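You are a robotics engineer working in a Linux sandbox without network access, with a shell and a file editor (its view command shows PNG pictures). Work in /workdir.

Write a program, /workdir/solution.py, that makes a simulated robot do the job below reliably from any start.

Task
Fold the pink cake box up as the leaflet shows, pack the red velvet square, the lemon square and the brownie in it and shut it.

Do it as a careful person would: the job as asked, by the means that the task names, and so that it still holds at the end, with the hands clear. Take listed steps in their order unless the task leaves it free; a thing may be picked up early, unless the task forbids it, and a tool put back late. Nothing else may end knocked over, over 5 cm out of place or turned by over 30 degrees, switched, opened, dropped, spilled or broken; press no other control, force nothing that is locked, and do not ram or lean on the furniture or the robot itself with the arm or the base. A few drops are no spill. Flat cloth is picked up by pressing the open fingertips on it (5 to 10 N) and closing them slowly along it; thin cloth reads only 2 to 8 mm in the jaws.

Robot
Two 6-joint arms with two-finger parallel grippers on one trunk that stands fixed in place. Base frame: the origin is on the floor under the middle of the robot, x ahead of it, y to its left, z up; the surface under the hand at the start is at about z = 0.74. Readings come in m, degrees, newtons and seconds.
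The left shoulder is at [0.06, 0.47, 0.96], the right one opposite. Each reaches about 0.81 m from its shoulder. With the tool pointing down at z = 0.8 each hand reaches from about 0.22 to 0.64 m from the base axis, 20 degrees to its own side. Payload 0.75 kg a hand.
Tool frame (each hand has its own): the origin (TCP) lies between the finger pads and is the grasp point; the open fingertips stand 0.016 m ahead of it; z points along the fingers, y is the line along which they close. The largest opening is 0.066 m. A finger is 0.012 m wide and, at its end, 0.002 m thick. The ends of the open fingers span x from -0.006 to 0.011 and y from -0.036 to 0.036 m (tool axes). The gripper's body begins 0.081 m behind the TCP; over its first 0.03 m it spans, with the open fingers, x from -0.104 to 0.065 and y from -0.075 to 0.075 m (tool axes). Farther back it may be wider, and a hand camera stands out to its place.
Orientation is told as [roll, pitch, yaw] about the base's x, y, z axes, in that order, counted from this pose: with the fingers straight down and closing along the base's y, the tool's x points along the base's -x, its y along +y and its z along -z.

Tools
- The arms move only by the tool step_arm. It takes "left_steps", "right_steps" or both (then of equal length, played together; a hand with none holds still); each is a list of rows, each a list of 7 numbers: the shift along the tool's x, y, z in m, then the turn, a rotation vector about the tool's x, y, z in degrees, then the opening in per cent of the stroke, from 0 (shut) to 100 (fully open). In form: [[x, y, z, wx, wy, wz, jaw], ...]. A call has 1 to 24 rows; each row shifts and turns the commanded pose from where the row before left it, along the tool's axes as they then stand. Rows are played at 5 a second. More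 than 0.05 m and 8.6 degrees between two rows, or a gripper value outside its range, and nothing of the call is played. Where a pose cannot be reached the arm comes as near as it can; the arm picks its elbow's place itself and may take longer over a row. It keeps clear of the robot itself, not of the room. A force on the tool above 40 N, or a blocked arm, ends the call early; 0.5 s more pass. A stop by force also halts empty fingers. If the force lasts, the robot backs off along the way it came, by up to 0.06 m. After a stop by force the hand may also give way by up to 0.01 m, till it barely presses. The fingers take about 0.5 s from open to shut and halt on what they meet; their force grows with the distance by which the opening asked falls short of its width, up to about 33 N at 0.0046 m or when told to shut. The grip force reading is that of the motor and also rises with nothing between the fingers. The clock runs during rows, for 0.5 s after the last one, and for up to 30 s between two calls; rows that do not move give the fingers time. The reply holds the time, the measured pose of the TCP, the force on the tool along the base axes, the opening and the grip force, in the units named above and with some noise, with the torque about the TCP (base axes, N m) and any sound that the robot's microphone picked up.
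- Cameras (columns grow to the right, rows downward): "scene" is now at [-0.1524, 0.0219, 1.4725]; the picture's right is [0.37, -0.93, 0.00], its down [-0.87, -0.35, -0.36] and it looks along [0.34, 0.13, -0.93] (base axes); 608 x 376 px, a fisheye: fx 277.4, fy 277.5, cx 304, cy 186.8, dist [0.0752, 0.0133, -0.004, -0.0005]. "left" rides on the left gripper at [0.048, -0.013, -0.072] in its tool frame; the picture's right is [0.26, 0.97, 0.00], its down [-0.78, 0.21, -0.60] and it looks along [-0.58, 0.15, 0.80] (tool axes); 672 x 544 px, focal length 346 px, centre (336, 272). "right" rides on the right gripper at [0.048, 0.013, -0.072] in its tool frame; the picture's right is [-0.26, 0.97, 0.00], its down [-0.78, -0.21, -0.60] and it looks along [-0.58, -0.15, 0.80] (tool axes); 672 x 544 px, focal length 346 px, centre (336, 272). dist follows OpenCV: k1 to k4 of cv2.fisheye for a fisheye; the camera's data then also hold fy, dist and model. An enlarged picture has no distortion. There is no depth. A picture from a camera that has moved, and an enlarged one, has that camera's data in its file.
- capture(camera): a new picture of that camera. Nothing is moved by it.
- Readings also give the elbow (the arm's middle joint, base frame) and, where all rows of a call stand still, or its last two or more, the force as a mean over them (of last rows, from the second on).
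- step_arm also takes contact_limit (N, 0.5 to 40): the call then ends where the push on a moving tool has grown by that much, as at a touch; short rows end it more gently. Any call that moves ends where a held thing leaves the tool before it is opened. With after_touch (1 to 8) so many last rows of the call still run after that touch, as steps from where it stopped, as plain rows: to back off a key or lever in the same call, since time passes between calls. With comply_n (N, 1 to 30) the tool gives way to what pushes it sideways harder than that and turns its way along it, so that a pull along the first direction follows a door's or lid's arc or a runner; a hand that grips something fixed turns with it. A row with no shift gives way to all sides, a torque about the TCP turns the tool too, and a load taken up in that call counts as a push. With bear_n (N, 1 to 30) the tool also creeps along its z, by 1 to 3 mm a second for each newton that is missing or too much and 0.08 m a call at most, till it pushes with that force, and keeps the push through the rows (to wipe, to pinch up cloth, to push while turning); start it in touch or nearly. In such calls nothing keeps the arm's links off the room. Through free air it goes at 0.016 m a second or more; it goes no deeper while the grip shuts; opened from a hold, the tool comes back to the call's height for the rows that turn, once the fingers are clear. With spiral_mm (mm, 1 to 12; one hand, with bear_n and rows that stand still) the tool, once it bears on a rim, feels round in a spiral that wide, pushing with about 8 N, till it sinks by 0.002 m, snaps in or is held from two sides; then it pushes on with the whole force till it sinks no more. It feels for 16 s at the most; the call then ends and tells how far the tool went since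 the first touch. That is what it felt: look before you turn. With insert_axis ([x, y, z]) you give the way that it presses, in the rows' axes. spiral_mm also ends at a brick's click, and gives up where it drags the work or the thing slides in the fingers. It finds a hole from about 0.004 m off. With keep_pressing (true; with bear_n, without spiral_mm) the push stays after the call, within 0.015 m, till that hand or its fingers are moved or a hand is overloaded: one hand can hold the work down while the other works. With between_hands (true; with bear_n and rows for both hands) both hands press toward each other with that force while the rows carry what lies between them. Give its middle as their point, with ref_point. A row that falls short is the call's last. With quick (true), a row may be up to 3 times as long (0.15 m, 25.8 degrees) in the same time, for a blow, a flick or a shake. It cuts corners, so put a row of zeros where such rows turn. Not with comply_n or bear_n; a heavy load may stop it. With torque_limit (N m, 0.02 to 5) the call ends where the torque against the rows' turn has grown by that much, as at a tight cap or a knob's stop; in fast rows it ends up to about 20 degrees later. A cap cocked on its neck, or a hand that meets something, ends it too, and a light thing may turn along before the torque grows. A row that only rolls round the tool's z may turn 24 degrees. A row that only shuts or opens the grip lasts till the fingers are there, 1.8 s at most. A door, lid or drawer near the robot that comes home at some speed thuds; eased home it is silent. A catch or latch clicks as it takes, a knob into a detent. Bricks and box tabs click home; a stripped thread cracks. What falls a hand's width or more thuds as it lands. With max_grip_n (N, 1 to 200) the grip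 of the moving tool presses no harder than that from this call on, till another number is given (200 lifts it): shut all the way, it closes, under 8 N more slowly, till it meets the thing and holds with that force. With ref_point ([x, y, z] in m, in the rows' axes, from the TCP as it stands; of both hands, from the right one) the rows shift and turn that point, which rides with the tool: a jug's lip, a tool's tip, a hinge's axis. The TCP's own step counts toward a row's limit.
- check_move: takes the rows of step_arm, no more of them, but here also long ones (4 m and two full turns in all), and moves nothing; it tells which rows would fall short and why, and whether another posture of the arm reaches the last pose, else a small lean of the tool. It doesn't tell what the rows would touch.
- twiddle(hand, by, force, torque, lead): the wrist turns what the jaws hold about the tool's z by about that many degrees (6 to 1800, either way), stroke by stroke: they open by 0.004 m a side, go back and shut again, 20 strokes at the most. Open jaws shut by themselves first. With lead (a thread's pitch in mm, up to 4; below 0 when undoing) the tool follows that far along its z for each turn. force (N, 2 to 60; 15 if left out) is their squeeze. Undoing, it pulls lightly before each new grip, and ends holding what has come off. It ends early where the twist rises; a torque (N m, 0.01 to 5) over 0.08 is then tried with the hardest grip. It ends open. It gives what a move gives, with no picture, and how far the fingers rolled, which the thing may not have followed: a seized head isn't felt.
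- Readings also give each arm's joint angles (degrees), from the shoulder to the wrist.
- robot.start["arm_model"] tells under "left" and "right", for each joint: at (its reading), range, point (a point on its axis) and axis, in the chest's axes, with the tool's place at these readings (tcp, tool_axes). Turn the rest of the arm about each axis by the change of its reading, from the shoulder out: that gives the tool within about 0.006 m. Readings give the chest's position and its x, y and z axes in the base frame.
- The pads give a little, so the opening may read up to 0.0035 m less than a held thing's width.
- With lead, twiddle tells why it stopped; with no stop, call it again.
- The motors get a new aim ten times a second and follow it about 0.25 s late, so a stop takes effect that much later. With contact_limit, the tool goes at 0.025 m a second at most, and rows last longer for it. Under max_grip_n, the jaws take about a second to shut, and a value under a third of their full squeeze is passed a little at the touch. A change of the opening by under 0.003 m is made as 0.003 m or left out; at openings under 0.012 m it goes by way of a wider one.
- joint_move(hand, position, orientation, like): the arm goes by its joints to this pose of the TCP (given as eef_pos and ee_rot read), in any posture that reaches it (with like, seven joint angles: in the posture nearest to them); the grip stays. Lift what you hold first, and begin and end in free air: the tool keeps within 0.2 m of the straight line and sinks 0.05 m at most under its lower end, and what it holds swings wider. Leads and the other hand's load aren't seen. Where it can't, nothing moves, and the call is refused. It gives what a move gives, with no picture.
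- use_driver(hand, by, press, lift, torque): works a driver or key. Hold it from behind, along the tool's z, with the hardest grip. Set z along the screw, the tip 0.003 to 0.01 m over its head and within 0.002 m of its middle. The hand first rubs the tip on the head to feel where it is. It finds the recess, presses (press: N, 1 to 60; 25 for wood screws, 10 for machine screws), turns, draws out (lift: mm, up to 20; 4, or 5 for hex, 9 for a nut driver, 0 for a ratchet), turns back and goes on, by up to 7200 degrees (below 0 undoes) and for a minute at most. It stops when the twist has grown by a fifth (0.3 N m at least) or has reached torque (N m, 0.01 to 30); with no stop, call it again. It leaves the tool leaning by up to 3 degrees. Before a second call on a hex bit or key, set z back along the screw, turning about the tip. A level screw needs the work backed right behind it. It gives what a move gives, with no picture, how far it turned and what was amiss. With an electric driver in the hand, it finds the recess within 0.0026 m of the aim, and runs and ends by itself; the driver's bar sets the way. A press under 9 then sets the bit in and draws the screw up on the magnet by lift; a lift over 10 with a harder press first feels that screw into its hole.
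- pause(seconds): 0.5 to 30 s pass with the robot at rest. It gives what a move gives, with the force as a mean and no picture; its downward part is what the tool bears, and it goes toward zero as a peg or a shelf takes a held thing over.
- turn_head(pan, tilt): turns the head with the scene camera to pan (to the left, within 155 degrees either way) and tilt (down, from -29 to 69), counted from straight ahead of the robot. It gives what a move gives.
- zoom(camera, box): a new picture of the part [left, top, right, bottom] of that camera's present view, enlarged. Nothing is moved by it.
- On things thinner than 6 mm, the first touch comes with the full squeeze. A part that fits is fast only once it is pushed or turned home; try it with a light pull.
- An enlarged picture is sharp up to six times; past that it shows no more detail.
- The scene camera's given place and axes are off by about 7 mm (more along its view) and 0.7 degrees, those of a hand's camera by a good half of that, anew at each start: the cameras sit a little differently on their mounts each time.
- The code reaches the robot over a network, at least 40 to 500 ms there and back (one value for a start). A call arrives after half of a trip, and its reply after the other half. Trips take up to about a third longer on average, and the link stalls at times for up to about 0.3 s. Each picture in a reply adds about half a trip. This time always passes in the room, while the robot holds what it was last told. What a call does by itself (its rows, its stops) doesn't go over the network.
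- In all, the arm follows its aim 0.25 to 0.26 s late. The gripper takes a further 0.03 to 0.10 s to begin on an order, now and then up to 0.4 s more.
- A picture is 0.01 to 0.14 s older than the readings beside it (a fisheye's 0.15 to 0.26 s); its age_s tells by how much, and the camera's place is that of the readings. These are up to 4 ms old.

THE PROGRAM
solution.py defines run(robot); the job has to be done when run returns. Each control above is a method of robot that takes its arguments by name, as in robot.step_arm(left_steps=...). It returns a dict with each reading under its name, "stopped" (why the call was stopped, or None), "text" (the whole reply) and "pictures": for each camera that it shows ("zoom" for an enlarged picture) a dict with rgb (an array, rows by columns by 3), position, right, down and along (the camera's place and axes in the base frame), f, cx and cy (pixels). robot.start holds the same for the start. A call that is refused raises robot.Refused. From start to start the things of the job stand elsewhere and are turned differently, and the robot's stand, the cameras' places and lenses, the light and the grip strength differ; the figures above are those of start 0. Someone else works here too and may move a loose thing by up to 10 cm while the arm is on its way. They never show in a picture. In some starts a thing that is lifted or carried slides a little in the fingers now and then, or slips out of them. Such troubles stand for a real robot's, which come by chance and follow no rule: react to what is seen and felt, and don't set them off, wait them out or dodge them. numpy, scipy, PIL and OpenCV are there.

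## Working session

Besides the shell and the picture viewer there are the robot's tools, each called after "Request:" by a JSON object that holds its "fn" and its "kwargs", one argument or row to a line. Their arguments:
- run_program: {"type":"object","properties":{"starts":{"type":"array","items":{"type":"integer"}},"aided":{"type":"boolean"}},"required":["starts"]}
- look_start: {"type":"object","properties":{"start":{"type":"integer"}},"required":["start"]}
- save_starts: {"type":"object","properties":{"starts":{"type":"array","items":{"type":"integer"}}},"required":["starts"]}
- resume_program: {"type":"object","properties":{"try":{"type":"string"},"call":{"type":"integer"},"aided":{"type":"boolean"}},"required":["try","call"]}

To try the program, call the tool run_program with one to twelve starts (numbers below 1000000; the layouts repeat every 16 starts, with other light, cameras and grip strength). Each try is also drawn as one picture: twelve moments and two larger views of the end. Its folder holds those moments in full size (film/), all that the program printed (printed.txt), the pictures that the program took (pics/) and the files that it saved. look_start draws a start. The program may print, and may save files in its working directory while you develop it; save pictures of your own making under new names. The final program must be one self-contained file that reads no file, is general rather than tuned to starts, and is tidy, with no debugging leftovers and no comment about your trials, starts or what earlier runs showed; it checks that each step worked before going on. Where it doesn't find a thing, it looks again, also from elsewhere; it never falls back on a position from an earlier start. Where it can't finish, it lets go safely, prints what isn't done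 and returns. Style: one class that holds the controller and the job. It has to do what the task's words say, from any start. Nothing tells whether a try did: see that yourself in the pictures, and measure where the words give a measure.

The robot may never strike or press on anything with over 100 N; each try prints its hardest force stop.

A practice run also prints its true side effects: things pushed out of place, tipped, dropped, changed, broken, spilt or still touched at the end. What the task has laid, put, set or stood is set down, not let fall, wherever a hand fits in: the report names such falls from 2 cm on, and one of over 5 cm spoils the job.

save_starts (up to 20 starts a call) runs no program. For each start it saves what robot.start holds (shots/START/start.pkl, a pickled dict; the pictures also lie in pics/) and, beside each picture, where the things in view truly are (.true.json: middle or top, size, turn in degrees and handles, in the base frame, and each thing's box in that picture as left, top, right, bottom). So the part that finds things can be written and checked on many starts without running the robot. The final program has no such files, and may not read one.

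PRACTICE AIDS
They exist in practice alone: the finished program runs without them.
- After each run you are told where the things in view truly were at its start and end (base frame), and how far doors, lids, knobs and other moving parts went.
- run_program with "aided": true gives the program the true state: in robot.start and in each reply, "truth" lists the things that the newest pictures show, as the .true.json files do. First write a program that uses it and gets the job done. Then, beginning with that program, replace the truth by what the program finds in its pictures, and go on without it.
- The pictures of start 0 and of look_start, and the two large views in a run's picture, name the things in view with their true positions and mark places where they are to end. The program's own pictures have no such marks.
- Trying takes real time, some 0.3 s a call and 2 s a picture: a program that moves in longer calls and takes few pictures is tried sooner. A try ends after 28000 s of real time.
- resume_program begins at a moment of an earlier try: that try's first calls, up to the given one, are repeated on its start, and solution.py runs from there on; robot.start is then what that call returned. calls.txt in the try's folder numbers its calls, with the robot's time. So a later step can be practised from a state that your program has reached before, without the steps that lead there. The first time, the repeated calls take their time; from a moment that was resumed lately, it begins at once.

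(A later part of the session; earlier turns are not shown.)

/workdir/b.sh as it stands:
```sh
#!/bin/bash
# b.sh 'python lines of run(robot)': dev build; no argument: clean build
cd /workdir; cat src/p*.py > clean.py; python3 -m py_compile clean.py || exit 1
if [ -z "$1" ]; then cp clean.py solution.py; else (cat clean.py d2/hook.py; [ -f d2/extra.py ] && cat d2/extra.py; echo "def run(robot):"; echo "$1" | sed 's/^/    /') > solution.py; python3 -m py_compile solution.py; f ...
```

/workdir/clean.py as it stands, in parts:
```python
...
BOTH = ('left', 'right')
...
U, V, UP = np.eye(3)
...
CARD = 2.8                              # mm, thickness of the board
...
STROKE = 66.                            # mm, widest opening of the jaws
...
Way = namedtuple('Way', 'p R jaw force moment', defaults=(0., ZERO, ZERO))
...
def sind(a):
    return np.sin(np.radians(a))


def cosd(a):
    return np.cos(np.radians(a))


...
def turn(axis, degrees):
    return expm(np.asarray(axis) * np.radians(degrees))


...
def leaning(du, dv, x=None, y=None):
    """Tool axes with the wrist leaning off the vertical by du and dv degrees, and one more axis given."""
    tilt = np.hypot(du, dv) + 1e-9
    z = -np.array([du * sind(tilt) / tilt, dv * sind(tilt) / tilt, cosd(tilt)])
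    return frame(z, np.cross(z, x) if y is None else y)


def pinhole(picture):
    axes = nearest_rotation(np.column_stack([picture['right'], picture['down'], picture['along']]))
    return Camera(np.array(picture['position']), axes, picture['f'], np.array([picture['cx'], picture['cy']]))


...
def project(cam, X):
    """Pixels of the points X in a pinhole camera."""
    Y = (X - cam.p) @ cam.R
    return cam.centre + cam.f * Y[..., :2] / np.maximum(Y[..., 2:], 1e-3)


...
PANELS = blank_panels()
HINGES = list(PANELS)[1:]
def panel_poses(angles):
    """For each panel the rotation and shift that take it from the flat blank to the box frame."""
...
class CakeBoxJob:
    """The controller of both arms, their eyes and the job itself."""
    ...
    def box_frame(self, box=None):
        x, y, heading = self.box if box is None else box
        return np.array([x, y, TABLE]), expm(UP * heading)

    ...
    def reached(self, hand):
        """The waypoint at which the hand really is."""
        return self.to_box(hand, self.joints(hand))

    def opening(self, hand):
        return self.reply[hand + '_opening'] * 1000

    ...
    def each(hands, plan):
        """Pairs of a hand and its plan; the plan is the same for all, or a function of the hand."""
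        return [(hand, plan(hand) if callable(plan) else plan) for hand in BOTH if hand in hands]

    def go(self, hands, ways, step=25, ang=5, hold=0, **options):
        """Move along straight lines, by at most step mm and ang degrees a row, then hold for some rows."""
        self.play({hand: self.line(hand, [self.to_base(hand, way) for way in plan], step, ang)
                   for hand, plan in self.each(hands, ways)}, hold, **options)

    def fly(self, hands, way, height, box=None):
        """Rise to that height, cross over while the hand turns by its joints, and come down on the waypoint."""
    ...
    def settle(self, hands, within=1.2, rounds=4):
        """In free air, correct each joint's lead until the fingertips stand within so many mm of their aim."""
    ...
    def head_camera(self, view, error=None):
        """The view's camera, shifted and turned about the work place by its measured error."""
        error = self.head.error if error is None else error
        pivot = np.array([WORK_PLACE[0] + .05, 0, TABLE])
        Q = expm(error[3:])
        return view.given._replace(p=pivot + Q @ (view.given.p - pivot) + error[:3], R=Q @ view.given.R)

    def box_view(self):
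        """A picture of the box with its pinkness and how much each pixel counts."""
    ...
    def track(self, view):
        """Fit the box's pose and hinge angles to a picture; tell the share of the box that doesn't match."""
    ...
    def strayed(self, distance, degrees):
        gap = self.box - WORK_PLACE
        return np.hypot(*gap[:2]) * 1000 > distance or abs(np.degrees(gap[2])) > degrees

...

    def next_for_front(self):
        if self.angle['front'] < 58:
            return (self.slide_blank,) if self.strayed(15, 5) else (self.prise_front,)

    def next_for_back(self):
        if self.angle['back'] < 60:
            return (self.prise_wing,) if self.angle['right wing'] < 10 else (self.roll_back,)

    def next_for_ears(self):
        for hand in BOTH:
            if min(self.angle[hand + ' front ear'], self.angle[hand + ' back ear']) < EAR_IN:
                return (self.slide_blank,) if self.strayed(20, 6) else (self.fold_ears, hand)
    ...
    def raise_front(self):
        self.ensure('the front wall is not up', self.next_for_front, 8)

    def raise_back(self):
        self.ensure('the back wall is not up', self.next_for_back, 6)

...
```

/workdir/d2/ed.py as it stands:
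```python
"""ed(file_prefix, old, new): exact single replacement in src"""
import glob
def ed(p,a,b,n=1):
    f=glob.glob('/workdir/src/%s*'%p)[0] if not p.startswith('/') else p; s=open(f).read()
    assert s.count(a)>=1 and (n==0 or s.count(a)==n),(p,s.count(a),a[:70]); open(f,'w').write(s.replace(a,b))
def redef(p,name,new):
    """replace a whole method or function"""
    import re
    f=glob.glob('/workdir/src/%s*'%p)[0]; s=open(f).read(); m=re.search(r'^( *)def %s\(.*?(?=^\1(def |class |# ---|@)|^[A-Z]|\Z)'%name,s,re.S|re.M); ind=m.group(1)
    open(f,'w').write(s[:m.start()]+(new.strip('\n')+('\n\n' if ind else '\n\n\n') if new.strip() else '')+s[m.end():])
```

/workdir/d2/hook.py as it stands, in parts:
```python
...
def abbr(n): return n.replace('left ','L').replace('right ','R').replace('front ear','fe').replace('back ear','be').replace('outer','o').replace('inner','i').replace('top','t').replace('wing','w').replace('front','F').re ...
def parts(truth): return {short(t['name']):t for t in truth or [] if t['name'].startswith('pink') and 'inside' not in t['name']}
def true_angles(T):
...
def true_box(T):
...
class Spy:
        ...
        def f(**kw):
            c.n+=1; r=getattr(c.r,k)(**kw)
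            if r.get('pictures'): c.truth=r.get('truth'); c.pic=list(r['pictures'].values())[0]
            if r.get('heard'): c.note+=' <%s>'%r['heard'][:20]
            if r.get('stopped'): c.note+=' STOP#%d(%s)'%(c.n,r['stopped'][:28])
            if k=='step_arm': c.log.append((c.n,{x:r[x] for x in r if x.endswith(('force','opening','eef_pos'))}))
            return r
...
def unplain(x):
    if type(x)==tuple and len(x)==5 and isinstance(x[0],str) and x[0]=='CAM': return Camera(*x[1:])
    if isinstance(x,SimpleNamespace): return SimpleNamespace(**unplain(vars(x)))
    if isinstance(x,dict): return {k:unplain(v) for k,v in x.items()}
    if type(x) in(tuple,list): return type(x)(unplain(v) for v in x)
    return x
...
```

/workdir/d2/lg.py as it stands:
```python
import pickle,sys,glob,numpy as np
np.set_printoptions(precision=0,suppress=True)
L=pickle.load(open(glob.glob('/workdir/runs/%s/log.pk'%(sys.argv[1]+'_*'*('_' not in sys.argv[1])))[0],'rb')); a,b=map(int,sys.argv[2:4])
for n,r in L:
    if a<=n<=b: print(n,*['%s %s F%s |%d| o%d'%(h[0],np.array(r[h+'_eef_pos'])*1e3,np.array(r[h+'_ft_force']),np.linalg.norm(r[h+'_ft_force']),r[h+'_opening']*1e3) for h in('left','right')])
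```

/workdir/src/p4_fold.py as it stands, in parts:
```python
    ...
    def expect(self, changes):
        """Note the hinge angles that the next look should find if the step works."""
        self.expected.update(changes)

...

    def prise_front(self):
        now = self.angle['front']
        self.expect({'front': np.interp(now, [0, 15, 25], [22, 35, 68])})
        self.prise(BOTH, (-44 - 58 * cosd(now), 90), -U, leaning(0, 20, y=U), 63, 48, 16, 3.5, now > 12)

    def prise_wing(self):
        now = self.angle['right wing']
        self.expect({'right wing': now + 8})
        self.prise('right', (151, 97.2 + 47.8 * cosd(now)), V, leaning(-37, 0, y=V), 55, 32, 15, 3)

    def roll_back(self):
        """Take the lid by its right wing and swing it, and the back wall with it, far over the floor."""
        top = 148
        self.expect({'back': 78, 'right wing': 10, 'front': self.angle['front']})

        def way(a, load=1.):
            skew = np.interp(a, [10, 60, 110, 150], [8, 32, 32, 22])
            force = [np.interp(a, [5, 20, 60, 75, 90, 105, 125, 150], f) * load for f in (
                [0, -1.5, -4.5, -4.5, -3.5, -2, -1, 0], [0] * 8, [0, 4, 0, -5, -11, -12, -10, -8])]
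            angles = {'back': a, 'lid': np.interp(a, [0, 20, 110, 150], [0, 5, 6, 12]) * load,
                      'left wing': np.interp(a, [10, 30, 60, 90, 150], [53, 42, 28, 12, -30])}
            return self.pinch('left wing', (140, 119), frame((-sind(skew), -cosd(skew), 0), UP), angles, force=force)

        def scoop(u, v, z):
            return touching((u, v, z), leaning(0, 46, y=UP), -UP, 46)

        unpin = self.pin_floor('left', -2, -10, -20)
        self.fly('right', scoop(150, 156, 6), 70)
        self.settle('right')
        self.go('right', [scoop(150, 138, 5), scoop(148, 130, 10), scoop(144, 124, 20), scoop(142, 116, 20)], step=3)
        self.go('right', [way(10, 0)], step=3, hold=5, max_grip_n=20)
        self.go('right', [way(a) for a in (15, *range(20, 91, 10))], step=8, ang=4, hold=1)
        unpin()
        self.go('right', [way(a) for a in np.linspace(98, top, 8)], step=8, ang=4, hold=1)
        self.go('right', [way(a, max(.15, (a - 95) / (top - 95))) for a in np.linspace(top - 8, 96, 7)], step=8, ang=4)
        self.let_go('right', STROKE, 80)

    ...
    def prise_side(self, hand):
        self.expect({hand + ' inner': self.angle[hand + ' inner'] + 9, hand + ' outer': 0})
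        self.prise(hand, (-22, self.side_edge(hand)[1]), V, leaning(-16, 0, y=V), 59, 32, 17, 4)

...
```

Request:
{"fn": "resume_program", "kwargs": {
  "try": "061_start13",
  "call": 80,
  "aided": true
}}

```text
start 13: the program ran to its end; ended at 232 s after 80 calls; force stops 1, the hardest at 40 N; side effects: none; picture: runs/068_start13/film.png
truly, at the start (base frame, m): pink cake box middle [0.347, 0.011, 0.741], turned -114.0 degrees; red velvet square middle [0.294, 0.311, 0.755], turned -76.0 degrees; pink cake box inside top [0.35, 0.009, 0.743], turned -114.0 degrees; lemon square middle [0.469, 0.316, 0.754], turned 116.0 degrees; brownie middle [0.552, -0.286, 0.752], turned 126.0 degrees; pink cake box right front ear middle [0.231, -0.073, 0.741], turned to -0.0 degrees (shut 90.0, open 0.0); pink cake box right outer wall middle [0.291, -0.115, 0.741], turned to -0.0 degrees (shut 90.0, open 0.0); pink cake box right wall top middle [0.278, -0.144, 0.741], turned to -0.0 degrees (shut 90.0, open 0.0); pink cake box front wall middle [0.28, 0.041, 0.741], turned to -0.0 degrees (shut 90.0, open 0.0); pink cake box right back ear middle [0.361, -0.131, 0.741], turned to 0.0 degrees (shut 90.0, open 0.0); pink cake box right inner wall middle [0.265, -0.173, 0.741], turned to 0.0 degrees (shut 90.0, open 0.0); pink cake box back wall middle [0.413, -0.019, 0.741], turned to -0.0 degrees (shut 90.0, open 0.0); pink cake box left wall top middle [0.416, 0.166, 0.741], turned to -0.0 degrees (shut 90.0, open 0.0); pink cake box left front ear middle [0.332, 0.153, 0.741], turned to -0.0 degrees (shut 90.0, open 0.0); pink cake box left inner wall middle [0.429, 0.195, 0.741], turned to -0.0 degrees (shut 90.0, open 0.0); pink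 cake box left outer wall middle [0.403, 0.137, 0.741], turned to -0.0 degrees (shut 90.0, open 0.0)
truly, at the end (base frame, m): pink cake box middle [0.416, 0.005, 0.742], turned -90.0 degrees; red velvet square middle [0.294, 0.311, 0.755], turned -76.0 degrees; pink cake box inside top [0.42, 0.005, 0.743], turned -90.0 degrees; lemon square middle [0.469, 0.316, 0.754], turned 116.0 degrees; brownie middle [0.552, -0.286, 0.752], turned 126.0 degrees; butter cube middle [0.315, -0.433, 0.757], turned -85.0 degrees; butter plate middle [0.315, -0.46, 0.744], turned -90.0 degrees; butter cube middle [0.315, -0.487, 0.757], turned -94.0 degrees; creaming paddle middle [0.445, -0.46, 0.786], turned 0.0 degrees; push pop lid middle [0.43, 0.473, 0.754], turned -90.0 degrees; pink cake box left inner wall middle [0.415, 0.206, 0.742], turned to -0.0 degrees (shut 90.0, open 0.0); pink cake box right inner wall middle [0.417, -0.196, 0.742], turned to -0.0 degrees (shut 90.0, open 0.0); push pop lid middle [0.52, 0.473, 0.754], turned -90.0 degrees; swirl-topped sponge middle [0.437, 0.572, 0.766], turned -90.0 degrees; pink cake box left wall top middle [0.415, 0.175, 0.742], turned to 0.3 degrees (shut 90.0, open 0.0); pink cake box right wall top middle [0.417, -0.165, 0.742], turned to -0.0 degrees (shut 90.0, open 0.0)
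truly, parts that move: pink cake box right front ear turns from 90 (shut) to 0 (open) degrees: -0 at the start, -0.5 to -0 on the way, -0.5 at the end; pink cake box right outer wall turns from 90 (shut) to 0 (open) degrees: -0 at the start, -0 to 0.1 on the way, -0 at the end; pink cake box right wall top turns from 90 (shut) to 0 (open) degrees: -0 at the start, -0 to -0 on the way, -0 at the end; pink cake box front wall turns from 90 (shut) to 0 (open) degrees: -0 at the start, -0 to 120 on the way, 86.2 at the end; pink cake box right back ear turns from 90 (shut) to 0 (open) degrees: 0 at the start, 0 to 0.2 on the way, 0.2 at the end; pink cake box right inner wall turns from 90 (shut) to 0 (open) degrees: 0 at the start, 0 to 0 on the way, -0 at the end; pink cake box back wall turns from 90 (shut) to 0 (open) degrees: -0 at the start, -0.1 to -0 on the way, 0 at the end; pink cake box left wall top turns from 90 (shut) to 0 (open) degrees: -0 at the start, -0 to 0.3 on the way, 0.3 at the end
   L852.0  | | d3,0,0 t0 l-2,1,0 F-8,9,5 o63 r-2,0,-1 F-7,-8,5 o63
   L853.0  | | d3,0,0 t0 l0,2,-1 F-8,2,19 o63 r0,2,-1 F-8,0,17 o63
   L847.0  | | d3,0,0 t0 l0,2,-1 F-9,2,20 o62 r-2,2,-1 F-11,-3,22 o57
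   L847.0  | F7 | d3,0,0 t0 l0,3,-2 F-10,0,18 o61 r-4,3,-2 F-15,-5,24 o57
   L847.0  | | d4,0,0 t0 l0,4,-1 F7,-11,5 o66 r-3,3,-2 F-13,-4,25 o57
   L847.0  | | d4,0,0 t0 l2,5,-1 F8,-12,5 o60 r-3,3,-2 F-13,-5,25 o57
   L847.0  | | d4,0,0 t0 l1,5,-1 F6,-12,7 o60 r5,3,-1 F9,10,4 o66
   L847.0  | | d4,0,0 t0 l1,5,-1 F1,-5,4 o59 r4,4,-1 F1,3,5 o62
   L847.0  | F14 | d4,0,0 t0 l-3,6,-2 F-18,9,23 o56 r2,5,-1 F-9,-2,24 o60
   L847.0  | F21 | d5,0,0 t0 l-4,6,-3 F-18,8,24 o55 r1,5,-2 F-14,-2,23 o59
   L847.0  | F28 | d8,-1,0 t0 l0,7,-3 F-19,6,25 o55 r1,6,-2 F-14,-1,25 o55
   L847.0  | F35 | d10,-1,0 t0 l1,6,-3 F-21,4,24 o55 r2,6,-2 F-14,0,27 o54
   L847.0  | F42 | d11,-1,0 t0 l2,6,-4 F-24,3,27 o55 r2,6,-2 F-21,0,29 o54
   L847.0  | F49 | d12,-1,0 t0 l2,7,-4 F-24,4,29 o55 r3,6,-2 F-20,-1,33 o54
   L847.0  | F24 | d19,0,1 t0 l7,7,0 F10,-7,1 o50 r9,6,0 F7,4,3 o50
   L847.0  | F21 | d16,0,1 t0 l1,0,1 F9,-10,-6 o65 r2,-2,1 F7,8,-5 o66
#119 prise_front | F22? | 17,3,-0 
#130 slide_blank |  | 1,0,-0 
   L852.0  | | d1,0,0 t0 l-2,0,0 F-9,8,3 o63 r-1,-1,0 F-7,-7,4 o63
   L853.0  | | d2,0,0 t0 l-1,2,-1 F-7,-1,15 o63 r0,1,-1 F-8,-1,18 o62
   L847.0  | F38 | d2,0,0 t0 l1,6,-1 F3,-8,6 o45 r4,2,-1 F-3,0,17 o53
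   L847.0  STOP#142(stopped in row 4 (left hand)) | Lfe2 F92 | d-10,0,0 t0 l1,0,0 F0,-1,-1 o6 r0,0,0 F-6,-5,0 o7
   L847.0  | F100 | d8,1,0 t0 l-1,8,-2 F-19,6,24 o3 r0,2,-2 F-18,-5,24 o2
   L847.0  | F106 | d12,1,0 t0 l2,8,-2 F-20,5,28 o2 r2,2,-1 F-18,-1,26 o2
   L847.0  | Lfe4 F112 | d14,1,0 t0 l3,8,-2 F-21,3,27 o2 r4,2,-2 F-20,-1,27 o2
   L847.0  | F118 | d14,1,0 t0 l4,8,-3 F-24,3,30 o2 r5,3,-2 F-21,-2,31 o2
prise_front: the arm was stopped: stopped in row 3 (left hand): the force on the tool passed its limit at 40 N (the readings are from after the stop); the commanded pose is now the measured one
#160 prise_front STOP#154(stopped in row 3 (left hand)) | F69? | 44,4,1 
end #160 sim 231s real 151s cpu 4s
```

```bash
cd /workdir && python3 - <<'E'
exec(open('d2/ed.py').read())
redef('p4','prise','''
    def straddle(self, hands, edge, out, R, span, press):
        """Set one finger against a panel's edge and let the other bear behind its crease.

        Return the call that rolls hands about the bearing finger. Each of its stages gives the roll, the
        opening (None to squeeze), the moment on the crease, the share of the press and the height.
        """
        hinge = np.cross(out, UP)
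        edge = np.array([*edge, 4.9 * abs(R[2, 0])])
        level = -np.degrees(CARD / span)
        bearing = -press * (UP + out / 6)

        def beyond_edge(hand, finger):
            now = self.reached(hand)
            return (now.p - edge) @ out + finger * abs(now.R[:, 1] @ out) * self.opening(hand) / 2

        def nudge(gap, z, roll=-6, share=0.):
            Q = turn(hinge, roll)
            half = Q @ out * span / 2
            return Way(edge + z * UP + out * gap - half, Q @ R, span,
                       bearing * share, np.cross(half, .8 * press * share * UP) / 1000)

        def rolled(hand, roll, jaw=None, moment=0., share=1., z=0):
            Q = turn(hinge, roll + level)
            half = Q @ out * (jaw or self.opening(hand)) / 2
            return Way(edge + out * heel[hand] + (CARD + z + 2 * sind(roll)) * UP + half, Q @ R, jaw or span - 17,
                       bearing * share, np.cross(half, press * share * UP) / 1000 + moment * hinge)

        def roll(hands, stages, ang=2, **options):
            self.go(hands, lambda hand: [rolled(hand, *stage) for stage in stages], step=10, ang=ang, **options)
            return all(self.opening(hand) > span - 13 for hand in heel)

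        self.fly(hands, nudge(6, 7), 85)
        self.settle(hands, .8)
        self.go(hands, [nudge(6, 0), nudge(-5, 0)], step=2, hold=1)
        self.go(hands, lambda hand: [nudge(beyond_edge(hand, 1), 0, level, k) for k in (.2, 1)], ang=2, hold=2)
        heel = {hand: beyond_edge(hand, -1) for hand, _ in self.each(hands, None)}
        return roll

    def prise(self, hands, edge, out, R, span, top, moment):
        """Lift a flat panel by squeezing its edge. That hold is slight, so two hands take a deeper one in turn."""
        roll = self.straddle(hands, edge, out, R, span, 16)
        holding, at = roll(hands, [(0,)], hold=4, max_grip_n=8), 0
        if hands == BOTH:
            holding = holding and roll(hands, [(7, None, moment / 2)])
            for hand in BOTH:
                holding = holding and roll(hand, [(7, STROKE), (0, STROKE)], hold=1)
                holding = holding and roll(hand, [(0, None, moment / 2)], hold=3)
        while holding and at < top:
            at += 8
            holding = roll(hands, [(at, None, moment * min(1, at / 15), np.interp(at, [16, 40], [1, .5]))],
                           max_grip_n=min(7 + at / 4, 12))
        roll(hands, [(.7 * at, None, 0, .4), (.4 * at, None, 0, .3),
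                     (.4 * at, span, 0, 0, 1), (.3 * at, STROKE, 0, 0, 4), (.2 * at, STROKE, 0, 0, 70)], 3)
''')
redef('p4','prise_front','''
    def prise_front(self):
        self.expect({'front': 21})
        self.prise(BOTH, (-102, 90), -U, leaning(0, 20, y=U), 63, 48, .2)

    def squeeze_front(self):
        """Fold the raised front wall far over by shutting the jaws on it."""
        now = self.angle['front']
        self.expect({'front': 68})
        roll = self.straddle(BOTH, (-44 - 58 * cosd(now), 90), -U, leaning(0, 20, y=U), 58 * cosd(now) + 9, 9)
        roll(BOTH, [(a, 1 + 58 * cosd(now + (90 - now) * k), .2)
                    for a, k in ((6, 0), (14, .15), (22, .35), (28, .55), (32, .75), (36, 1))], hold=3, max_grip_n=20)
        roll(BOTH, [(24, 6, 0, .6), (12, 20, 0, .4), (4, 40, 0, 0, 2), (0, 50, 0, 0, 70)], 4)
''')
ed('p4',"leaning(-37, 0, y=V), 55, 32, 15, 3)","leaning(-37, 0, y=V), 55, 32, .15)")
ed('p4',"leaning(-16, 0, y=V), 59, 32, 17, 4)","leaning(-16, 0, y=V), 59, 32, .2)")
redef('p6','next_for_front','''
    def next_for_front(self):
        if self.angle['front'] < 55:
            if self.strayed(15, 5):
                return self.slide_blank,
            return (self.prise_front,) if self.angle['front'] < 15 else (self.squeeze_front,)
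''')
E
python3 d2/mock.py prise_front squeeze_front prise_wing prise_side 2>&1 | tail -8
./b.sh "s=begin(robot,'061_start13/80'); s.limit=3; s.watch('squeeze_front',3); play(s,'raise_front','raise_front')"
```

```text
rows 365
```

Request:
{"fn": "resume_program", "kwargs": {
  "try": "061_start13",
  "call": 80,
  "aided": true
}}

```text
start 13: the program ran to its end; ended at 213 s after 48 calls; force stops 0; side effects: none; picture: runs/069_start13/film.png
truly, at the start (base frame, m): pink cake box middle [0.347, 0.011, 0.741], turned -114.0 degrees; red velvet square middle [0.294, 0.311, 0.755], turned -76.0 degrees; pink cake box inside top [0.35, 0.009, 0.743], turned -114.0 degrees; lemon square middle [0.469, 0.316, 0.754], turned 116.0 degrees; brownie middle [0.552, -0.286, 0.752], turned 126.0 degrees; pink cake box right front ear middle [0.231, -0.073, 0.741], turned to -0.0 degrees (shut 90.0, open 0.0); pink cake box right outer wall middle [0.291, -0.115, 0.741], turned to -0.0 degrees (shut 90.0, open 0.0); pink cake box right wall top middle [0.278, -0.144, 0.741], turned to -0.0 degrees (shut 90.0, open 0.0); pink cake box front wall middle [0.28, 0.041, 0.741], turned to -0.0 degrees (shut 90.0, open 0.0); pink cake box right back ear middle [0.361, -0.131, 0.741], turned to 0.0 degrees (shut 90.0, open 0.0); pink cake box right inner wall middle [0.265, -0.173, 0.741], turned to 0.0 degrees (shut 90.0, open 0.0); pink cake box back wall middle [0.413, -0.019, 0.741], turned to -0.0 degrees (shut 90.0, open 0.0); pink cake box left wall top middle [0.416, 0.166, 0.741], turned to -0.0 degrees (shut 90.0, open 0.0); pink cake box left front ear middle [0.332, 0.153, 0.741], turned to -0.0 degrees (shut 90.0, open 0.0); pink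 cake box left inner wall middle [0.429, 0.195, 0.741], turned to -0.0 degrees (shut 90.0, open 0.0); pink cake box left outer wall middle [0.403, 0.137, 0.741], turned to -0.0 degrees (shut 90.0, open 0.0)
truly, at the end (base frame, m): pink cake box middle [0.389, 0.0, 0.742], turned -91.0 degrees; red velvet square middle [0.294, 0.311, 0.755], turned -76.0 degrees; pink cake box inside top [0.393, 0.0, 0.743], turned -91.0 degrees; lemon square middle [0.469, 0.316, 0.754], turned 116.0 degrees; brownie middle [0.552, -0.286, 0.752], turned 126.0 degrees; butter cube middle [0.315, -0.433, 0.757], turned -85.0 degrees; butter plate middle [0.315, -0.46, 0.744], turned -90.0 degrees; butter cube middle [0.315, -0.487, 0.757], turned -94.0 degrees; creaming paddle middle [0.445, -0.46, 0.786], turned 0.0 degrees; push pop lid middle [0.43, 0.473, 0.754], turned -90.0 degrees; pink cake box right inner wall middle [0.384, -0.201, 0.742], turned to -0.0 degrees (shut 90.0, open 0.0); pink cake box left inner wall middle [0.394, 0.201, 0.742], turned to 0.0 degrees (shut 90.0, open 0.0); pink cake box right wall top middle [0.384, -0.17, 0.742], turned to -0.0 degrees (shut 90.0, open 0.0); swirl-topped sponge middle [0.437, 0.572, 0.766], turned -90.0 degrees; pink cake box left wall top middle [0.393, 0.17, 0.742], turned to 0.0 degrees (shut 90.0, open 0.0); pink cake box right front ear middle [0.33, -0.122, 0.766], turned to 0.0 degrees (shut 90.0, open 0.0)
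truly, parts that move: pink cake box right front ear turns from 90 (shut) to 0 (open) degrees: -0 at the start, -0 to -0 on the way, 0 at the end; pink cake box right outer wall turns from 90 (shut) to 0 (open) degrees: -0 at the start, -0 to -0 on the way, 0 at the end; pink cake box right wall top turns from 90 (shut) to 0 (open) degrees: -0 at the start, -0 to -0 on the way, -0 at the end; pink cake box front wall turns from 90 (shut) to 0 (open) degrees: -0 at the start, -0 to 122.5 on the way, 64.9 at the end; pink cake box right back ear turns from 90 (shut) to 0 (open) degrees: 0 at the start, 0 to 0.2 on the way, 0.2 at the end; pink cake box right inner wall turns from 90 (shut) to 0 (open) degrees: 0 at the start, 0 to 0 on the way, -0 at the end; pink cake box back wall turns from 90 (shut) to 0 (open) degrees: -0 at the start, -0 to -0 on the way, -0 at the end; pink cake box left wall top turns from 90 (shut) to 0 (open) degrees: -0 at the start, -0 to -0 on the way, 0 at the end
#102 prise_front | F25? | 16,1,-1 
#113 slide_blank |  | 2,-1,-1 
   L852.0  | | d1,0,0 t0 l-3,0,0 F-9,9,7 o62 r0,0,0 F-7,-7,3 o61
   L853.0  | | d2,0,1 t0 l0,1,-1 F-4,1,12 o61 r0,2,-1 F-6,-4,13 o61
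   L847.0  | Lfe2 F122 | d8,0,1 t0 l-1,7,-3 F-19,9,19 o2 r1,5,-2 F-16,-6,19 o2
   L847.0  | F65 | d14,-1,0 t0 l1,0,1 F7,-9,-6 o49 r3,0,1 F7,9,-6 o50
#128 squeeze_front | F65? | 17,-1,-1 
end #128 sim 213s real 105s cpu 2s
```

```bash
cd /workdir && ./b.sh "s=begin(robot,'069/128'); s.limit=7; s.watch('roll_back',3); play(s,'raise_back','turn_ears_in')"
```

```text
(no output)
```

Request:
{"fn": "resume_program", "kwargs": {
  "try": "069_start13",
  "call": 128,
  "aided": true
}}

```text
start 13: the program ran to its end; ended at 365 s after 75 calls; force stops 0; side effects: none; picture: runs/070_start13/film.png
truly, at the start (base frame, m): pink cake box middle [0.347, 0.011, 0.741], turned -114.0 degrees; red velvet square middle [0.294, 0.311, 0.755], turned -76.0 degrees; pink cake box inside top [0.35, 0.009, 0.743], turned -114.0 degrees; lemon square middle [0.469, 0.316, 0.754], turned 116.0 degrees; brownie middle [0.552, -0.286, 0.752], turned 126.0 degrees; pink cake box right front ear middle [0.231, -0.073, 0.741], turned to -0.0 degrees (shut 90.0, open 0.0); pink cake box right outer wall middle [0.291, -0.115, 0.741], turned to -0.0 degrees (shut 90.0, open 0.0); pink cake box right wall top middle [0.278, -0.144, 0.741], turned to -0.0 degrees (shut 90.0, open 0.0); pink cake box front wall middle [0.28, 0.041, 0.741], turned to -0.0 degrees (shut 90.0, open 0.0); pink cake box right back ear middle [0.361, -0.131, 0.741], turned to 0.0 degrees (shut 90.0, open 0.0); pink cake box right inner wall middle [0.265, -0.173, 0.741], turned to 0.0 degrees (shut 90.0, open 0.0); pink cake box back wall middle [0.413, -0.019, 0.741], turned to -0.0 degrees (shut 90.0, open 0.0); pink cake box left wall top middle [0.416, 0.166, 0.741], turned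 to -0.0 degrees (shut 90.0, open 0.0); pink cake box left front ear middle [0.332, 0.153, 0.741], turned to -0.0 degrees (shut 90.0, open 0.0); pink cake box left inner wall middle [0.429, 0.195, 0.741], turned to -0.0 degrees (shut 90.0, open 0.0); pink cake box left outer wall middle [0.403, 0.137, 0.741], turned to -0.0 degrees (shut 90.0, open 0.0)
truly, at the end (base frame, m): pink cake box middle [0.367, 0.119, 0.742], turned -91.0 degrees; red velvet square middle [0.294, 0.311, 0.755], turned -76.0 degrees; pink cake box inside top [0.371, 0.119, 0.743], turned -91.0 degrees; lemon square middle [0.469, 0.316, 0.754], turned 116.0 degrees; brownie middle [0.552, -0.286, 0.752], turned 126.0 degrees; butter cube middle [0.315, -0.433, 0.757], turned -85.0 degrees; pink cake box left inner wall middle [0.369, 0.32, 0.742], turned to 0.0 degrees (shut 90.0, open 0.0); butter plate middle [0.315, -0.46, 0.744], turned -90.0 degrees; butter cube middle [0.315, -0.487, 0.757], turned -94.0 degrees; pink cake box left wall top middle [0.369, 0.289, 0.742], turned to 0.0 degrees (shut 90.0, open 0.0); pink cake box left front ear middle [0.313, 0.243, 0.766], turned to 1.4 degrees (shut 90.0, open 0.0); creaming paddle middle [0.445, -0.46, 0.786], turned 0.0 degrees; push pop lid middle [0.43, 0.473, 0.754], turned -90.0 degrees; pink cake box left outer wall middle [0.369, 0.257, 0.742], turned to -0.0 degrees (shut 90.0, open 0.0); pink cake box left back ear middle [0.44, 0.242, 0.742], turned to 0.0 degrees (shut 90.0, open 0.0); swirl-topped sponge middle [0.437, 0.572, 0.766], turned -90.0 degrees
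truly, parts that move: pink cake box right front ear turns from 90 (shut) to 0 (open) degrees: -0 at the start, -0 to -0 on the way, 0 at the end; pink cake box right outer wall turns from 90 (shut) to 0 (open) degrees: -0 at the start, -0 to -0 on the way, 0 at the end; pink cake box right wall top turns from 90 (shut) to 0 (open) degrees: -0 at the start, -0 to -0 on the way, 0 at the end; pink cake box front wall turns from 90 (shut) to 0 (open) degrees: -0 at the start, -0 to 122.5 on the way, 64.5 at the end; pink cake box right back ear turns from 90 (shut) to 0 (open) degrees: 0 at the start, 0 to 0.2 on the way, 0.2 at the end; pink cake box right inner wall turns from 90 (shut) to 0 (open) degrees: 0 at the start, 0 to 0 on the way, 0 at the end; pink cake box back wall turns from 90 (shut) to 0 (open) degrees: -0 at the start, -0 to -0 on the way, -0 at the end; pink cake box left wall top turns from 90 (shut) to 0 (open) degrees: -0 at the start, -0 to -0 on the way, 0 at the end
#141 prise_wing | Rw5? | 16,16,-2 
prise_wing: a path is out of reach
#153 prise_wing | Rw8? | 14,36,-1 
prise_wing: a path is out of reach
#165 prise_wing |  | 7,54,-0 
prise_wing: a path is out of reach
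#179 prise_wing |  | 4,75,0 
prise_wing: a path is out of reach
#192 prise_wing |  | -1,91,2 m4
prise_wing: a path is out of reach
#203 prise_wing | Rw6? | -6,117,0 m6
NOT DONE: the back wall is not up 
end #203 sim 364s real 161s cpu 5s
```

```bash
cd /workdir && python3 d2/lg.py 070 129 166 | sed 's/l \[.*o[0-9]* r/r/'; ls runs/070_start13 runs/070_start13/film
```

```text
129 r [ 524. -121.  768.] F[-7. -7.  6.] |11| o55
130 r [ 526. -119.  768.] F[ -9. -10.   4.] |14| o55
131 r [ 526. -119.  768.] F[-1. -2. -6.] |6| o55
132 r [ 528. -110.  763.] F[-5. -6.  5.] |9| o55
133 r [ 528. -108.  761.] F[  0. -10.  22.] |24| o55
134 r [ 529. -110.  761.] F[ -3. -12.  26.] |29| o49
135 r [ 527. -107.  763.] F[ -2. -16.  23.] |28| o49
136 r [ 526. -103.  767.] F[ -0. -17.  24.] |29| o48
137 r [ 527. -101.  770.] F[ -4. -18.  24.] |30| o47
138 r [527. -96. 773.] F[ -6. -19.  22.] |29| o46
139 r [ 526. -114.  830.] F[ 8. 10. -6.] |14| o65
140 r [ 335. -371.  916.] F[10.  4. -3.] |10| o65
142 r [ 524. -108.  771.] F[-9. -9.  5.] |13| o55
143 r [ 523. -105.  769.] F[-6. -7.  6.] |11| o55
144 r [525. -94. 763.] F[ -9. -13.   6.] |16| o55
145 r [524. -93. 761.] F[ 9. -6. 20.] |22| o55
146 r [524. -95. 761.] F[ 6. -6. 25.] |26| o50
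147 r [523. -92. 764.] F[ -4. -17.  25.] |30| o48
148 r [524. -89. 767.] F[ -4. -21.  27.] |34| o48
149 r [523. -86. 770.] F[ -6. -21.  24.] |32| o46
150 r [527. -80. 776.] F[-1. -1.  3.] |3| o65
151 r [494. -68. 805.] F[12. 16. -8.] |21| o65
152 r [ 335. -371.  918.] F[11.  5. -2.] |11| o65
154 r [523. -84. 770.] F[-9. -9.  5.] |13| o54
155 r [522. -83. 768.] F[4. 3. 3.] |6| o54
156 r [523. -75. 763.] F[ -9. -12.   6.] |16| o55
157 r [522. -74. 762.] F[ 5. -8. 21.] |22| o54
158 r [522. -79. 761.] F[12.  0. 16.] |19| o43
159 r [521. -73. 764.] F[ -4. -20.  25.] |32| o42
160 r [517. -64. 768.] F[ -6. -19.  26.] |32| o42
161 r [518. -60. 771.] F[ -9. -20.  26.] |33| o42
162 r [524. -60. 777.] F[1. 3. 3.] |4| o64
163 r [494. -49. 805.] F[12. 19. -7.] |23| o64
164 r [ 332. -372.  918.] F[10.  5. -2.] |11| o64
166 r [518. -64. 772.] F[-4. -5.  4.] |7| o54
runs/070_start13:
calls.txt
film
film.png
lag.pk
log.pk
pics
printed.txt
s141.pkl
s153.pkl
s165.pkl
s179.pkl
s192.pkl
s203.pkl
solution.py
v141.pk
v153.pk
v165.pk
v179.pk
v192.pk
v203.pk

runs/070_start13/film:
00_124s.png
01_139s.png
02_148s.png
03_167s.png
04_186s.png
05_209s.png
06_223s.png
07_251s.png
08_280s.png
09_312s.png
10_329s.png
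11_365s.png
```

View /workdir/runs/070_start13/film.png

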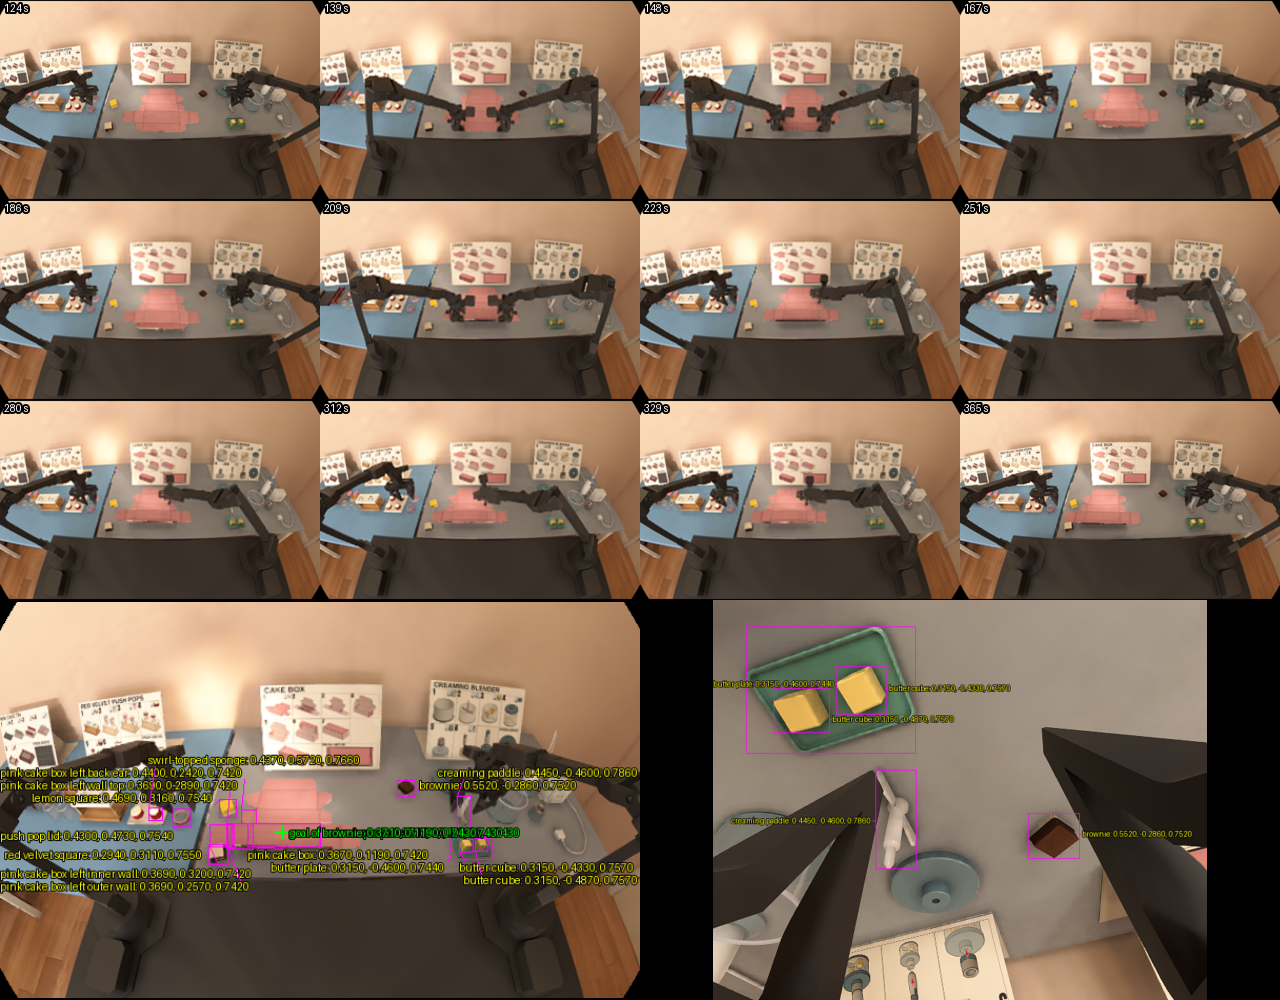

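```bash
cd /workdir && python3 - <<'E'
exec(open('d2/ed.py').read())
ed('p4',"nudge(6, 0), nudge(-5, 0)","nudge(6, 0), nudge(-3, 0)")
ed('p4',"""        self.fly('right', scoop(150, 156, 6), 70)
        self.settle('right')
        self.go('right', [scoop(150, 138, 5),""","""        self.fly('right', scoop(150, 156, 5), 70)
        self.settle('right', .8)
        self.go('right', [scoop(150, 149, 3.5), scoop(150, 138, 3.5),""")
redef('p6','next_for_back','''
    def next_for_back(self):
        if self.angle['back'] < 60:
            if self.angle['back'] < 20 and self.strayed(13, 4):
                return self.slide_blank,
            return (self.prise_wing,) if self.angle['right wing'] < 11 else (self.roll_back,)
''')
ed('p6',"self.next_for_back, 6","self.next_for_back, 12")
ed('p6',"self.next_for_front, 8","self.next_for_front, 12")
E
./b.sh "s=begin(robot,'069/128'); s.limit=9; s.watch('roll_back',3); play(s,'raise_back','turn_ears_in')"
```

```text
(no output)
```

Request:
{"fn": "resume_program", "kwargs": {
  "try": "069_start13",
  "call": 128,
  "aided": true
}}

```text
start 13: the program ran to its end; ended at 495 s after 137 calls; force stops 0; side effects: none; picture: runs/071_start13/film.png
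truly, at the start (base frame, m): pink cake box middle [0.347, 0.011, 0.741], turned -114.0 degrees; red velvet square middle [0.294, 0.311, 0.755], turned -76.0 degrees; pink cake box inside top [0.35, 0.009, 0.743], turned -114.0 degrees; lemon square middle [0.469, 0.316, 0.754], turned 116.0 degrees; brownie middle [0.552, -0.286, 0.752], turned 126.0 degrees; pink cake box right front ear middle [0.231, -0.073, 0.741], turned to -0.0 degrees (shut 90.0, open 0.0); pink cake box right outer wall middle [0.291, -0.115, 0.741], turned to -0.0 degrees (shut 90.0, open 0.0); pink cake box right wall top middle [0.278, -0.144, 0.741], turned to -0.0 degrees (shut 90.0, open 0.0); pink cake box front wall middle [0.28, 0.041, 0.741], turned to -0.0 degrees (shut 90.0, open 0.0); pink cake box right back ear middle [0.361, -0.131, 0.741], turned to 0.0 degrees (shut 90.0, open 0.0); pink cake box right inner wall middle [0.265, -0.173, 0.741], turned to 0.0 degrees (shut 90.0, open 0.0); pink cake box back wall middle [0.413, -0.019, 0.741], turned to -0.0 degrees (shut 90.0, open 0.0); pink cake box left wall top middle [0.416, 0.166, 0.741], turned to -0.0 degrees (shut 90.0, open 0.0); pink cake box left front ear middle [0.332, 0.153, 0.741], turned to -0.0 degrees (shut 90.0, open 0.0); pink cake box left inner wall middle [0.429, 0.195, 0.741], turned to -0.0 degrees (shut 90.0, open 0.0); pink cake box left outer wall middle [0.403, 0.137, 0.741], turned to -0.0 degrees (shut 90.0, open 0.0)
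truly, at the end (base frame, m): pink cake box middle [0.372, 0.0, 0.742], turned -92.0 degrees; red velvet square middle [0.294, 0.311, 0.755], turned -76.0 degrees; pink cake box inside top [0.376, 0.0, 0.743], turned -92.0 degrees; lemon square middle [0.469, 0.316, 0.754], turned 116.0 degrees; brownie middle [0.552, -0.286, 0.752], turned 126.0 degrees; butter cube middle [0.315, -0.433, 0.757], turned -85.0 degrees; butter plate middle [0.315, -0.46, 0.744], turned -90.0 degrees; butter cube middle [0.315, -0.487, 0.757], turned -94.0 degrees; creaming paddle middle [0.445, -0.46, 0.786], turned 0.0 degrees; push pop lid middle [0.43, 0.473, 0.754], turned -90.0 degrees; pink cake box right inner wall middle [0.367, -0.201, 0.742], turned to 0.0 degrees (shut 90.0, open 0.0); pink cake box left inner wall middle [0.378, 0.201, 0.742], turned to -0.0 degrees (shut 90.0, open 0.0); push pop lid middle [0.52, 0.473, 0.754], turned -90.0 degrees; pink cake box right wall top middle [0.367, -0.17, 0.742], turned to 0.8 degrees (shut 90.0, open 0.0); swirl-topped sponge middle [0.437, 0.572, 0.766], turned -90.0 degrees; pink cake box left wall top middle [0.377, 0.17, 0.742], turned to 0.0 degrees (shut 90.0, open 0.0)
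truly, parts that move: pink cake box right front ear turns from 90 (shut) to 0 (open) degrees: -0 at the start, -0 to 0.1 on the way, 0.1 at the end; pink cake box right outer wall turns from 90 (shut) to 0 (open) degrees: -0 at the start, -0 to 3.3 on the way, 0.1 at the end; pink cake box right wall top turns from 90 (shut) to 0 (open) degrees: -0 at the start, -0 to 0.8 on the way, 0.8 at the end; pink cake box front wall turns from 90 (shut) to 0 (open) degrees: -0 at the start, -0 to 64.9 on the way, 57 at the end; pink cake box right back ear turns from 90 (shut) to 0 (open) degrees: 0 at the start, -22.5 to 0.3 on the way, -9.4 at the end; pink cake box right inner wall turns from 90 (shut) to 0 (open) degrees: 0 at the start, 0 to 0 on the way, 0 at the end; pink cake box back wall turns from 90 (shut) to 0 (open) degrees: -0 at the start, -0 to 96.2 on the way, 79.8 at the end; pink cake box left wall top turns from 90 (shut) to 0 (open) degrees: -0 at the start, -0 to 0.1 on the way, 0 at the end
#137 slide_blank |  | 1,0,-0 
#152 prise_wing | Rw5? | 1,15,-0 
#160 slide_blank |  | 1,3,0 
#175 prise_wing | Rw13? | -2,13,-0 
#183 slide_blank |  | 0,3,-0 
   L798.0  | | d-1,0,0 t0 l0,-1,2 F-7,14,4 o66
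   L800.0  | | d-1,0,0 t0 l-2,-1,0 F4,-4,21 o66
   L937.0  | Rw15 | d-1,0,0 t0 l-2,-1,0 F3,-1,21 o66 r-3,2,0 F-11,-6,5 o46
   L937.1  | Rw22 | d-1,0,0 t0 l-2,0,0 F2,-1,21 o66 r-2,4,-4 F0,-2,-6 o46
   L937.2  | Rw42 B2 | d-1,0,0 t0 l-2,0,0 F3,-1,22 o66 r0,5,-3 F-11,-8,3 o46
   L938.0  | Rw53 B6 lid2 | d-2,0,0 t0 l-2,0,0 F3,0,21 o66 r2,3,-4 F1,0,-2 o2
   L939.0  | Rw43 B28 lid5 | d-1,0,0 t0 l-2,0,0 F3,0,22 o66 r0,3,-1 F13,3,-10 o2
   L939.1  | Rw30 B60 | d-1,0,0 t0 l-2,0,0 F2,0,23 o66 r-4,3,-1 F14,-2,-6 o2
   L939.2  | Rw12 B96 | d-1,0,0 t0 l-2,0,0 F3,0,21 o66 r-12,3,-4 F10,2,9 o2
   L801.0  | lid3 B98 | d-2,0,0 t0 l1,-2,2 F8,-9,-4 o66 r-14,3,-4 F5,-1,10 o3
   L941.0  | Rw3 lid-1 B116 | d-7,-1,3 t0 l0,-1,2 F6,-9,-3 o66 r-13,4,-7 F4,3,9 o2
   L941.1  | Rw-2 Rbe-6 Lbe-6 B139 | d-20,-1,12 t0 l0,-1,2 F5,-8,-4 o66 r-6,7,-15 F7,1,9 o3
   L941.2  | Rw-15 Rbe-22 Lbe-22 lid11 B147 | d-31,3,15 t0 l0,0,2 F5,-5,-4 o66 r4,7,-3 F7,-2,13 o4
   L942.0  | Rw-9 Rbe-12 Lbe-12 lid-1 B139 | d-35,1,15 t0 l0,0,3 F4,-6,-4 o66 r-8,4,-8 F-3,0,-2 o2
   L942.1  | Rw4 Rbe-9 Lbe-9 B121 | d-35,-1,15 t0 l0,0,3 F4,-5,-3 o66 r-8,2,-6 F-2,1,-4 o2
   L942.2  | Rw17 Ro3 B97 lid2 | d-22,0,11 t4 l0,0,3 F3,-4,-3 o66 r-5,1,-4 F-8,-3,7 o2
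   L553.0  | Rw3 Ro1 B82 | d-24,-1,10 t0 l0,0,3 F3,-4,-3 o66 r-2,1,-4 F-6,-3,3 o66
   L557.0  | | d-24,-1,10 t0 l0,0,3 F2,-4,-2 o66 r-1,-2,0 F7,3,-7 o66
#228 roll_back | B118? lid-5? fl6? Lbe-12? Rw33? | -23,2,10 m81
#237 slide_blank | lid-11? fl14? Lw-12? | -4,-1,3 ERR[ 1.8 -0.6  0.8] m69
#253 fold_ears l | F55? B126? lid-19? fl23? Lfe70? Lbe13? Ro-5? | 2,-3,-0 ERR[ 2.8 -1.5  0.2] m73
#265 fold_ears l | B128? fl30? Lbe96? | 3,-3,-0 ERR[ 3.6 -1.7  1.2] m76
NOT DONE: dev limit 
end #265 sim 494s real 291s cpu 11s
```

```bash
cd /workdir && ls d2; cat > d2/rt.py <<'E'
"""re-run the tracker on saved views: rt.py [-s] RUN/N ..."""
import sys,pickle,glob
sys.path.insert(0,'/workdir/d2')
G={}; exec(open('/workdir/clean.py').read()+open('/workdir/d2/hook.py').read(),G); globals().update(G)
def load(name):
    run_,n=name.split('/'); D=pickle.load(open(glob.glob('/workdir/runs/%s/v%03d.pk'%(run_+'_*'*('_' not in run_),int(n)))[0],'rb'))
    s=CakeBoxJob.__new__(CakeBoxJob); vars(s).update(unplain(D['before'])); s.packed={}
    s.head_view=lambda *a:SimpleNamespace(rgb=D['pic']['rgb'],given=pinhole(D['pic']))
    return s,s.box_view(),D
def overlay(s,view,x):
    im=view.rgb.copy(); o,R=s.box_frame(x[:3]); cam=s.head_camera(view); P=panel_poses(dict(zip(HINGES,x[3:])))
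    for n,p in PANELS.items():
        X=np.c_[p.shape,np.full(len(p.shape),CARD)]@P[n][0].T+P[n][1]; cv2.polylines(im,[np.int32(project(cam,o+X@R.T/1000)*8)],True,(0,0,255),1,cv2.LINE_AA,3)
    return im
if __name__=='__main__':
    ims=[]
    for name in [a for a in sys.argv[1:] if a[0]!='-']:
        s,view,D=load(name); t=time.time(); x,m=s.track(view); T=parts(D['truth']); TA=true_angles(T); A=dict(zip(HINGES,x[3:]))
        print(name,D['tag'],'m%.0f'%(m*1e3),'%.1fs'%(time.time()-t),(x[:3]-true_box(T))*[1e3,1e3,57.3] if 'base' in T else '',*['%s%d(%s)'%(abbr(n),round(A[n]),round(TA[n]) if n in TA else '?') for n in HINGES if abs(A[n]-TA.get(n,0))>4])
        ims.append(overlay(s,view,x))
    if '-s' in sys.argv: cv2.imwrite('/tmp/rt.png',np.hstack([cv2.resize(i,(640,640)) for i in ims[:3]])[...,::-1])
E
python3 d2/rt.py -s 071/228 071/265
```

```text
ed.py
hook.py
lagfit.py
lg.py
mock.py
vis0.py
071/228 roll_back m81 1.0s [-1.6 -1.4  0.8] F64(?) B118(?) lid-5(?) fl6(?) Lbe-12(?) Lw-9(0) Rw33(?)
071/265 fold_ears l m76 0.9s [ 0.5 -3.1  1.9] F55(?) B128(?) lid-24(?) fl30(?) Lfe69(?) Lbe96(?) Lw-11(?) Li6(0) Rfe-5(?) Rw32(?) Ro-7(?) Ri7(0)
```

View /tmp/rt.png

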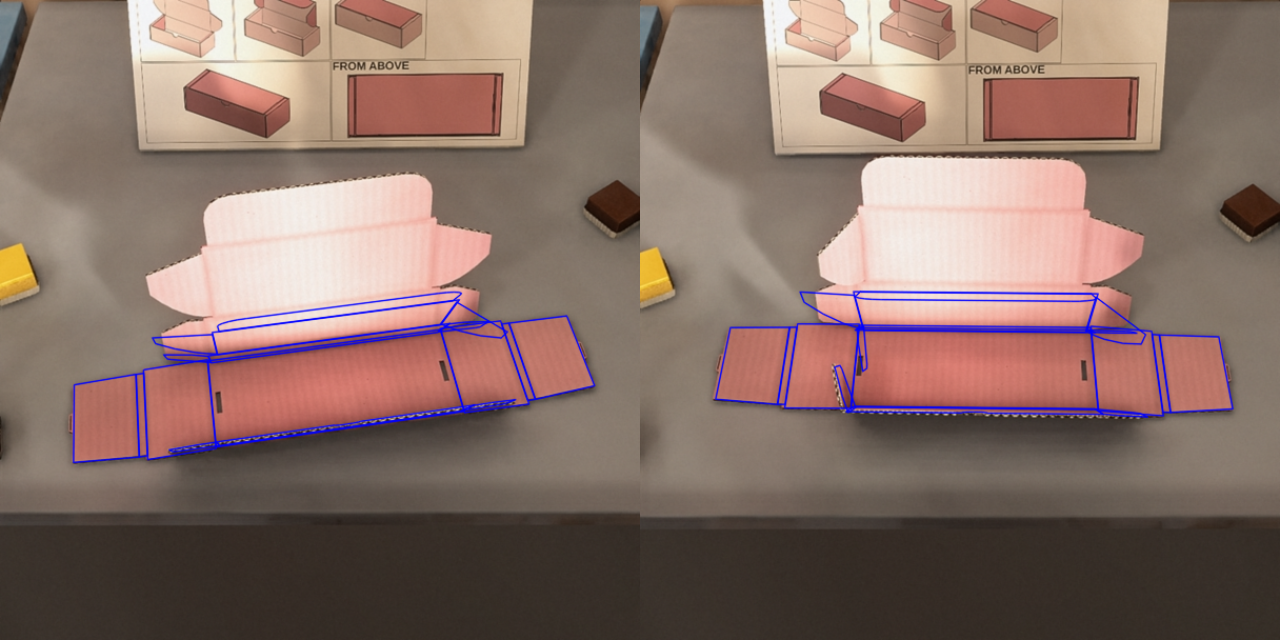

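```bash
cd /workdir && ls shots | tr '\n' ' '; python3 - <<'E'
import cv2,numpy as np,glob,pickle,sys
sys.argv=['x']; sys.path.insert(0,'d2')
from rt import *
s,view,D=load('071/228'); im=view.rgb; print(im.shape)
k=im.shape[0]/640
for n,(x,y) in dict(lid=(290,280),lid2=(380,260),flap=(300,215),wing=(460,250),floor=(330,385),side=(110,420),table=(100,200),table2=(320,480),leafglare=(285,45),leaf=(480,80)).items(): print(n,im[int(y*k),int(x*k)])
fs=sorted(glob.glob('shots/*/pics/*scene.png'),key=lambda f:int(f.split('/')[1]))
I=[cv2.resize(cv2.imread(f)[20:300,100:520],(315,210)) for f in fs[:16]]
cv2.imwrite('/tmp/m.png',np.vstack([np.hstack(I[i:i+4]) for i in range(0,16,4)]))
E
```

```text
0 1 10 11 12 13 14 15 2 3 4 5 6 7 8 9 (608, 608, 3)
lid [242 232 225]
lid2 [243 214 204]
flap [242 235 229]
wing [246 187 176]
floor [209 118 109]
side [176 108  95]
table [137 122 111]
table2 [100  89  82]
leafglare [187 142 121]
leaf [165  95  80]
```

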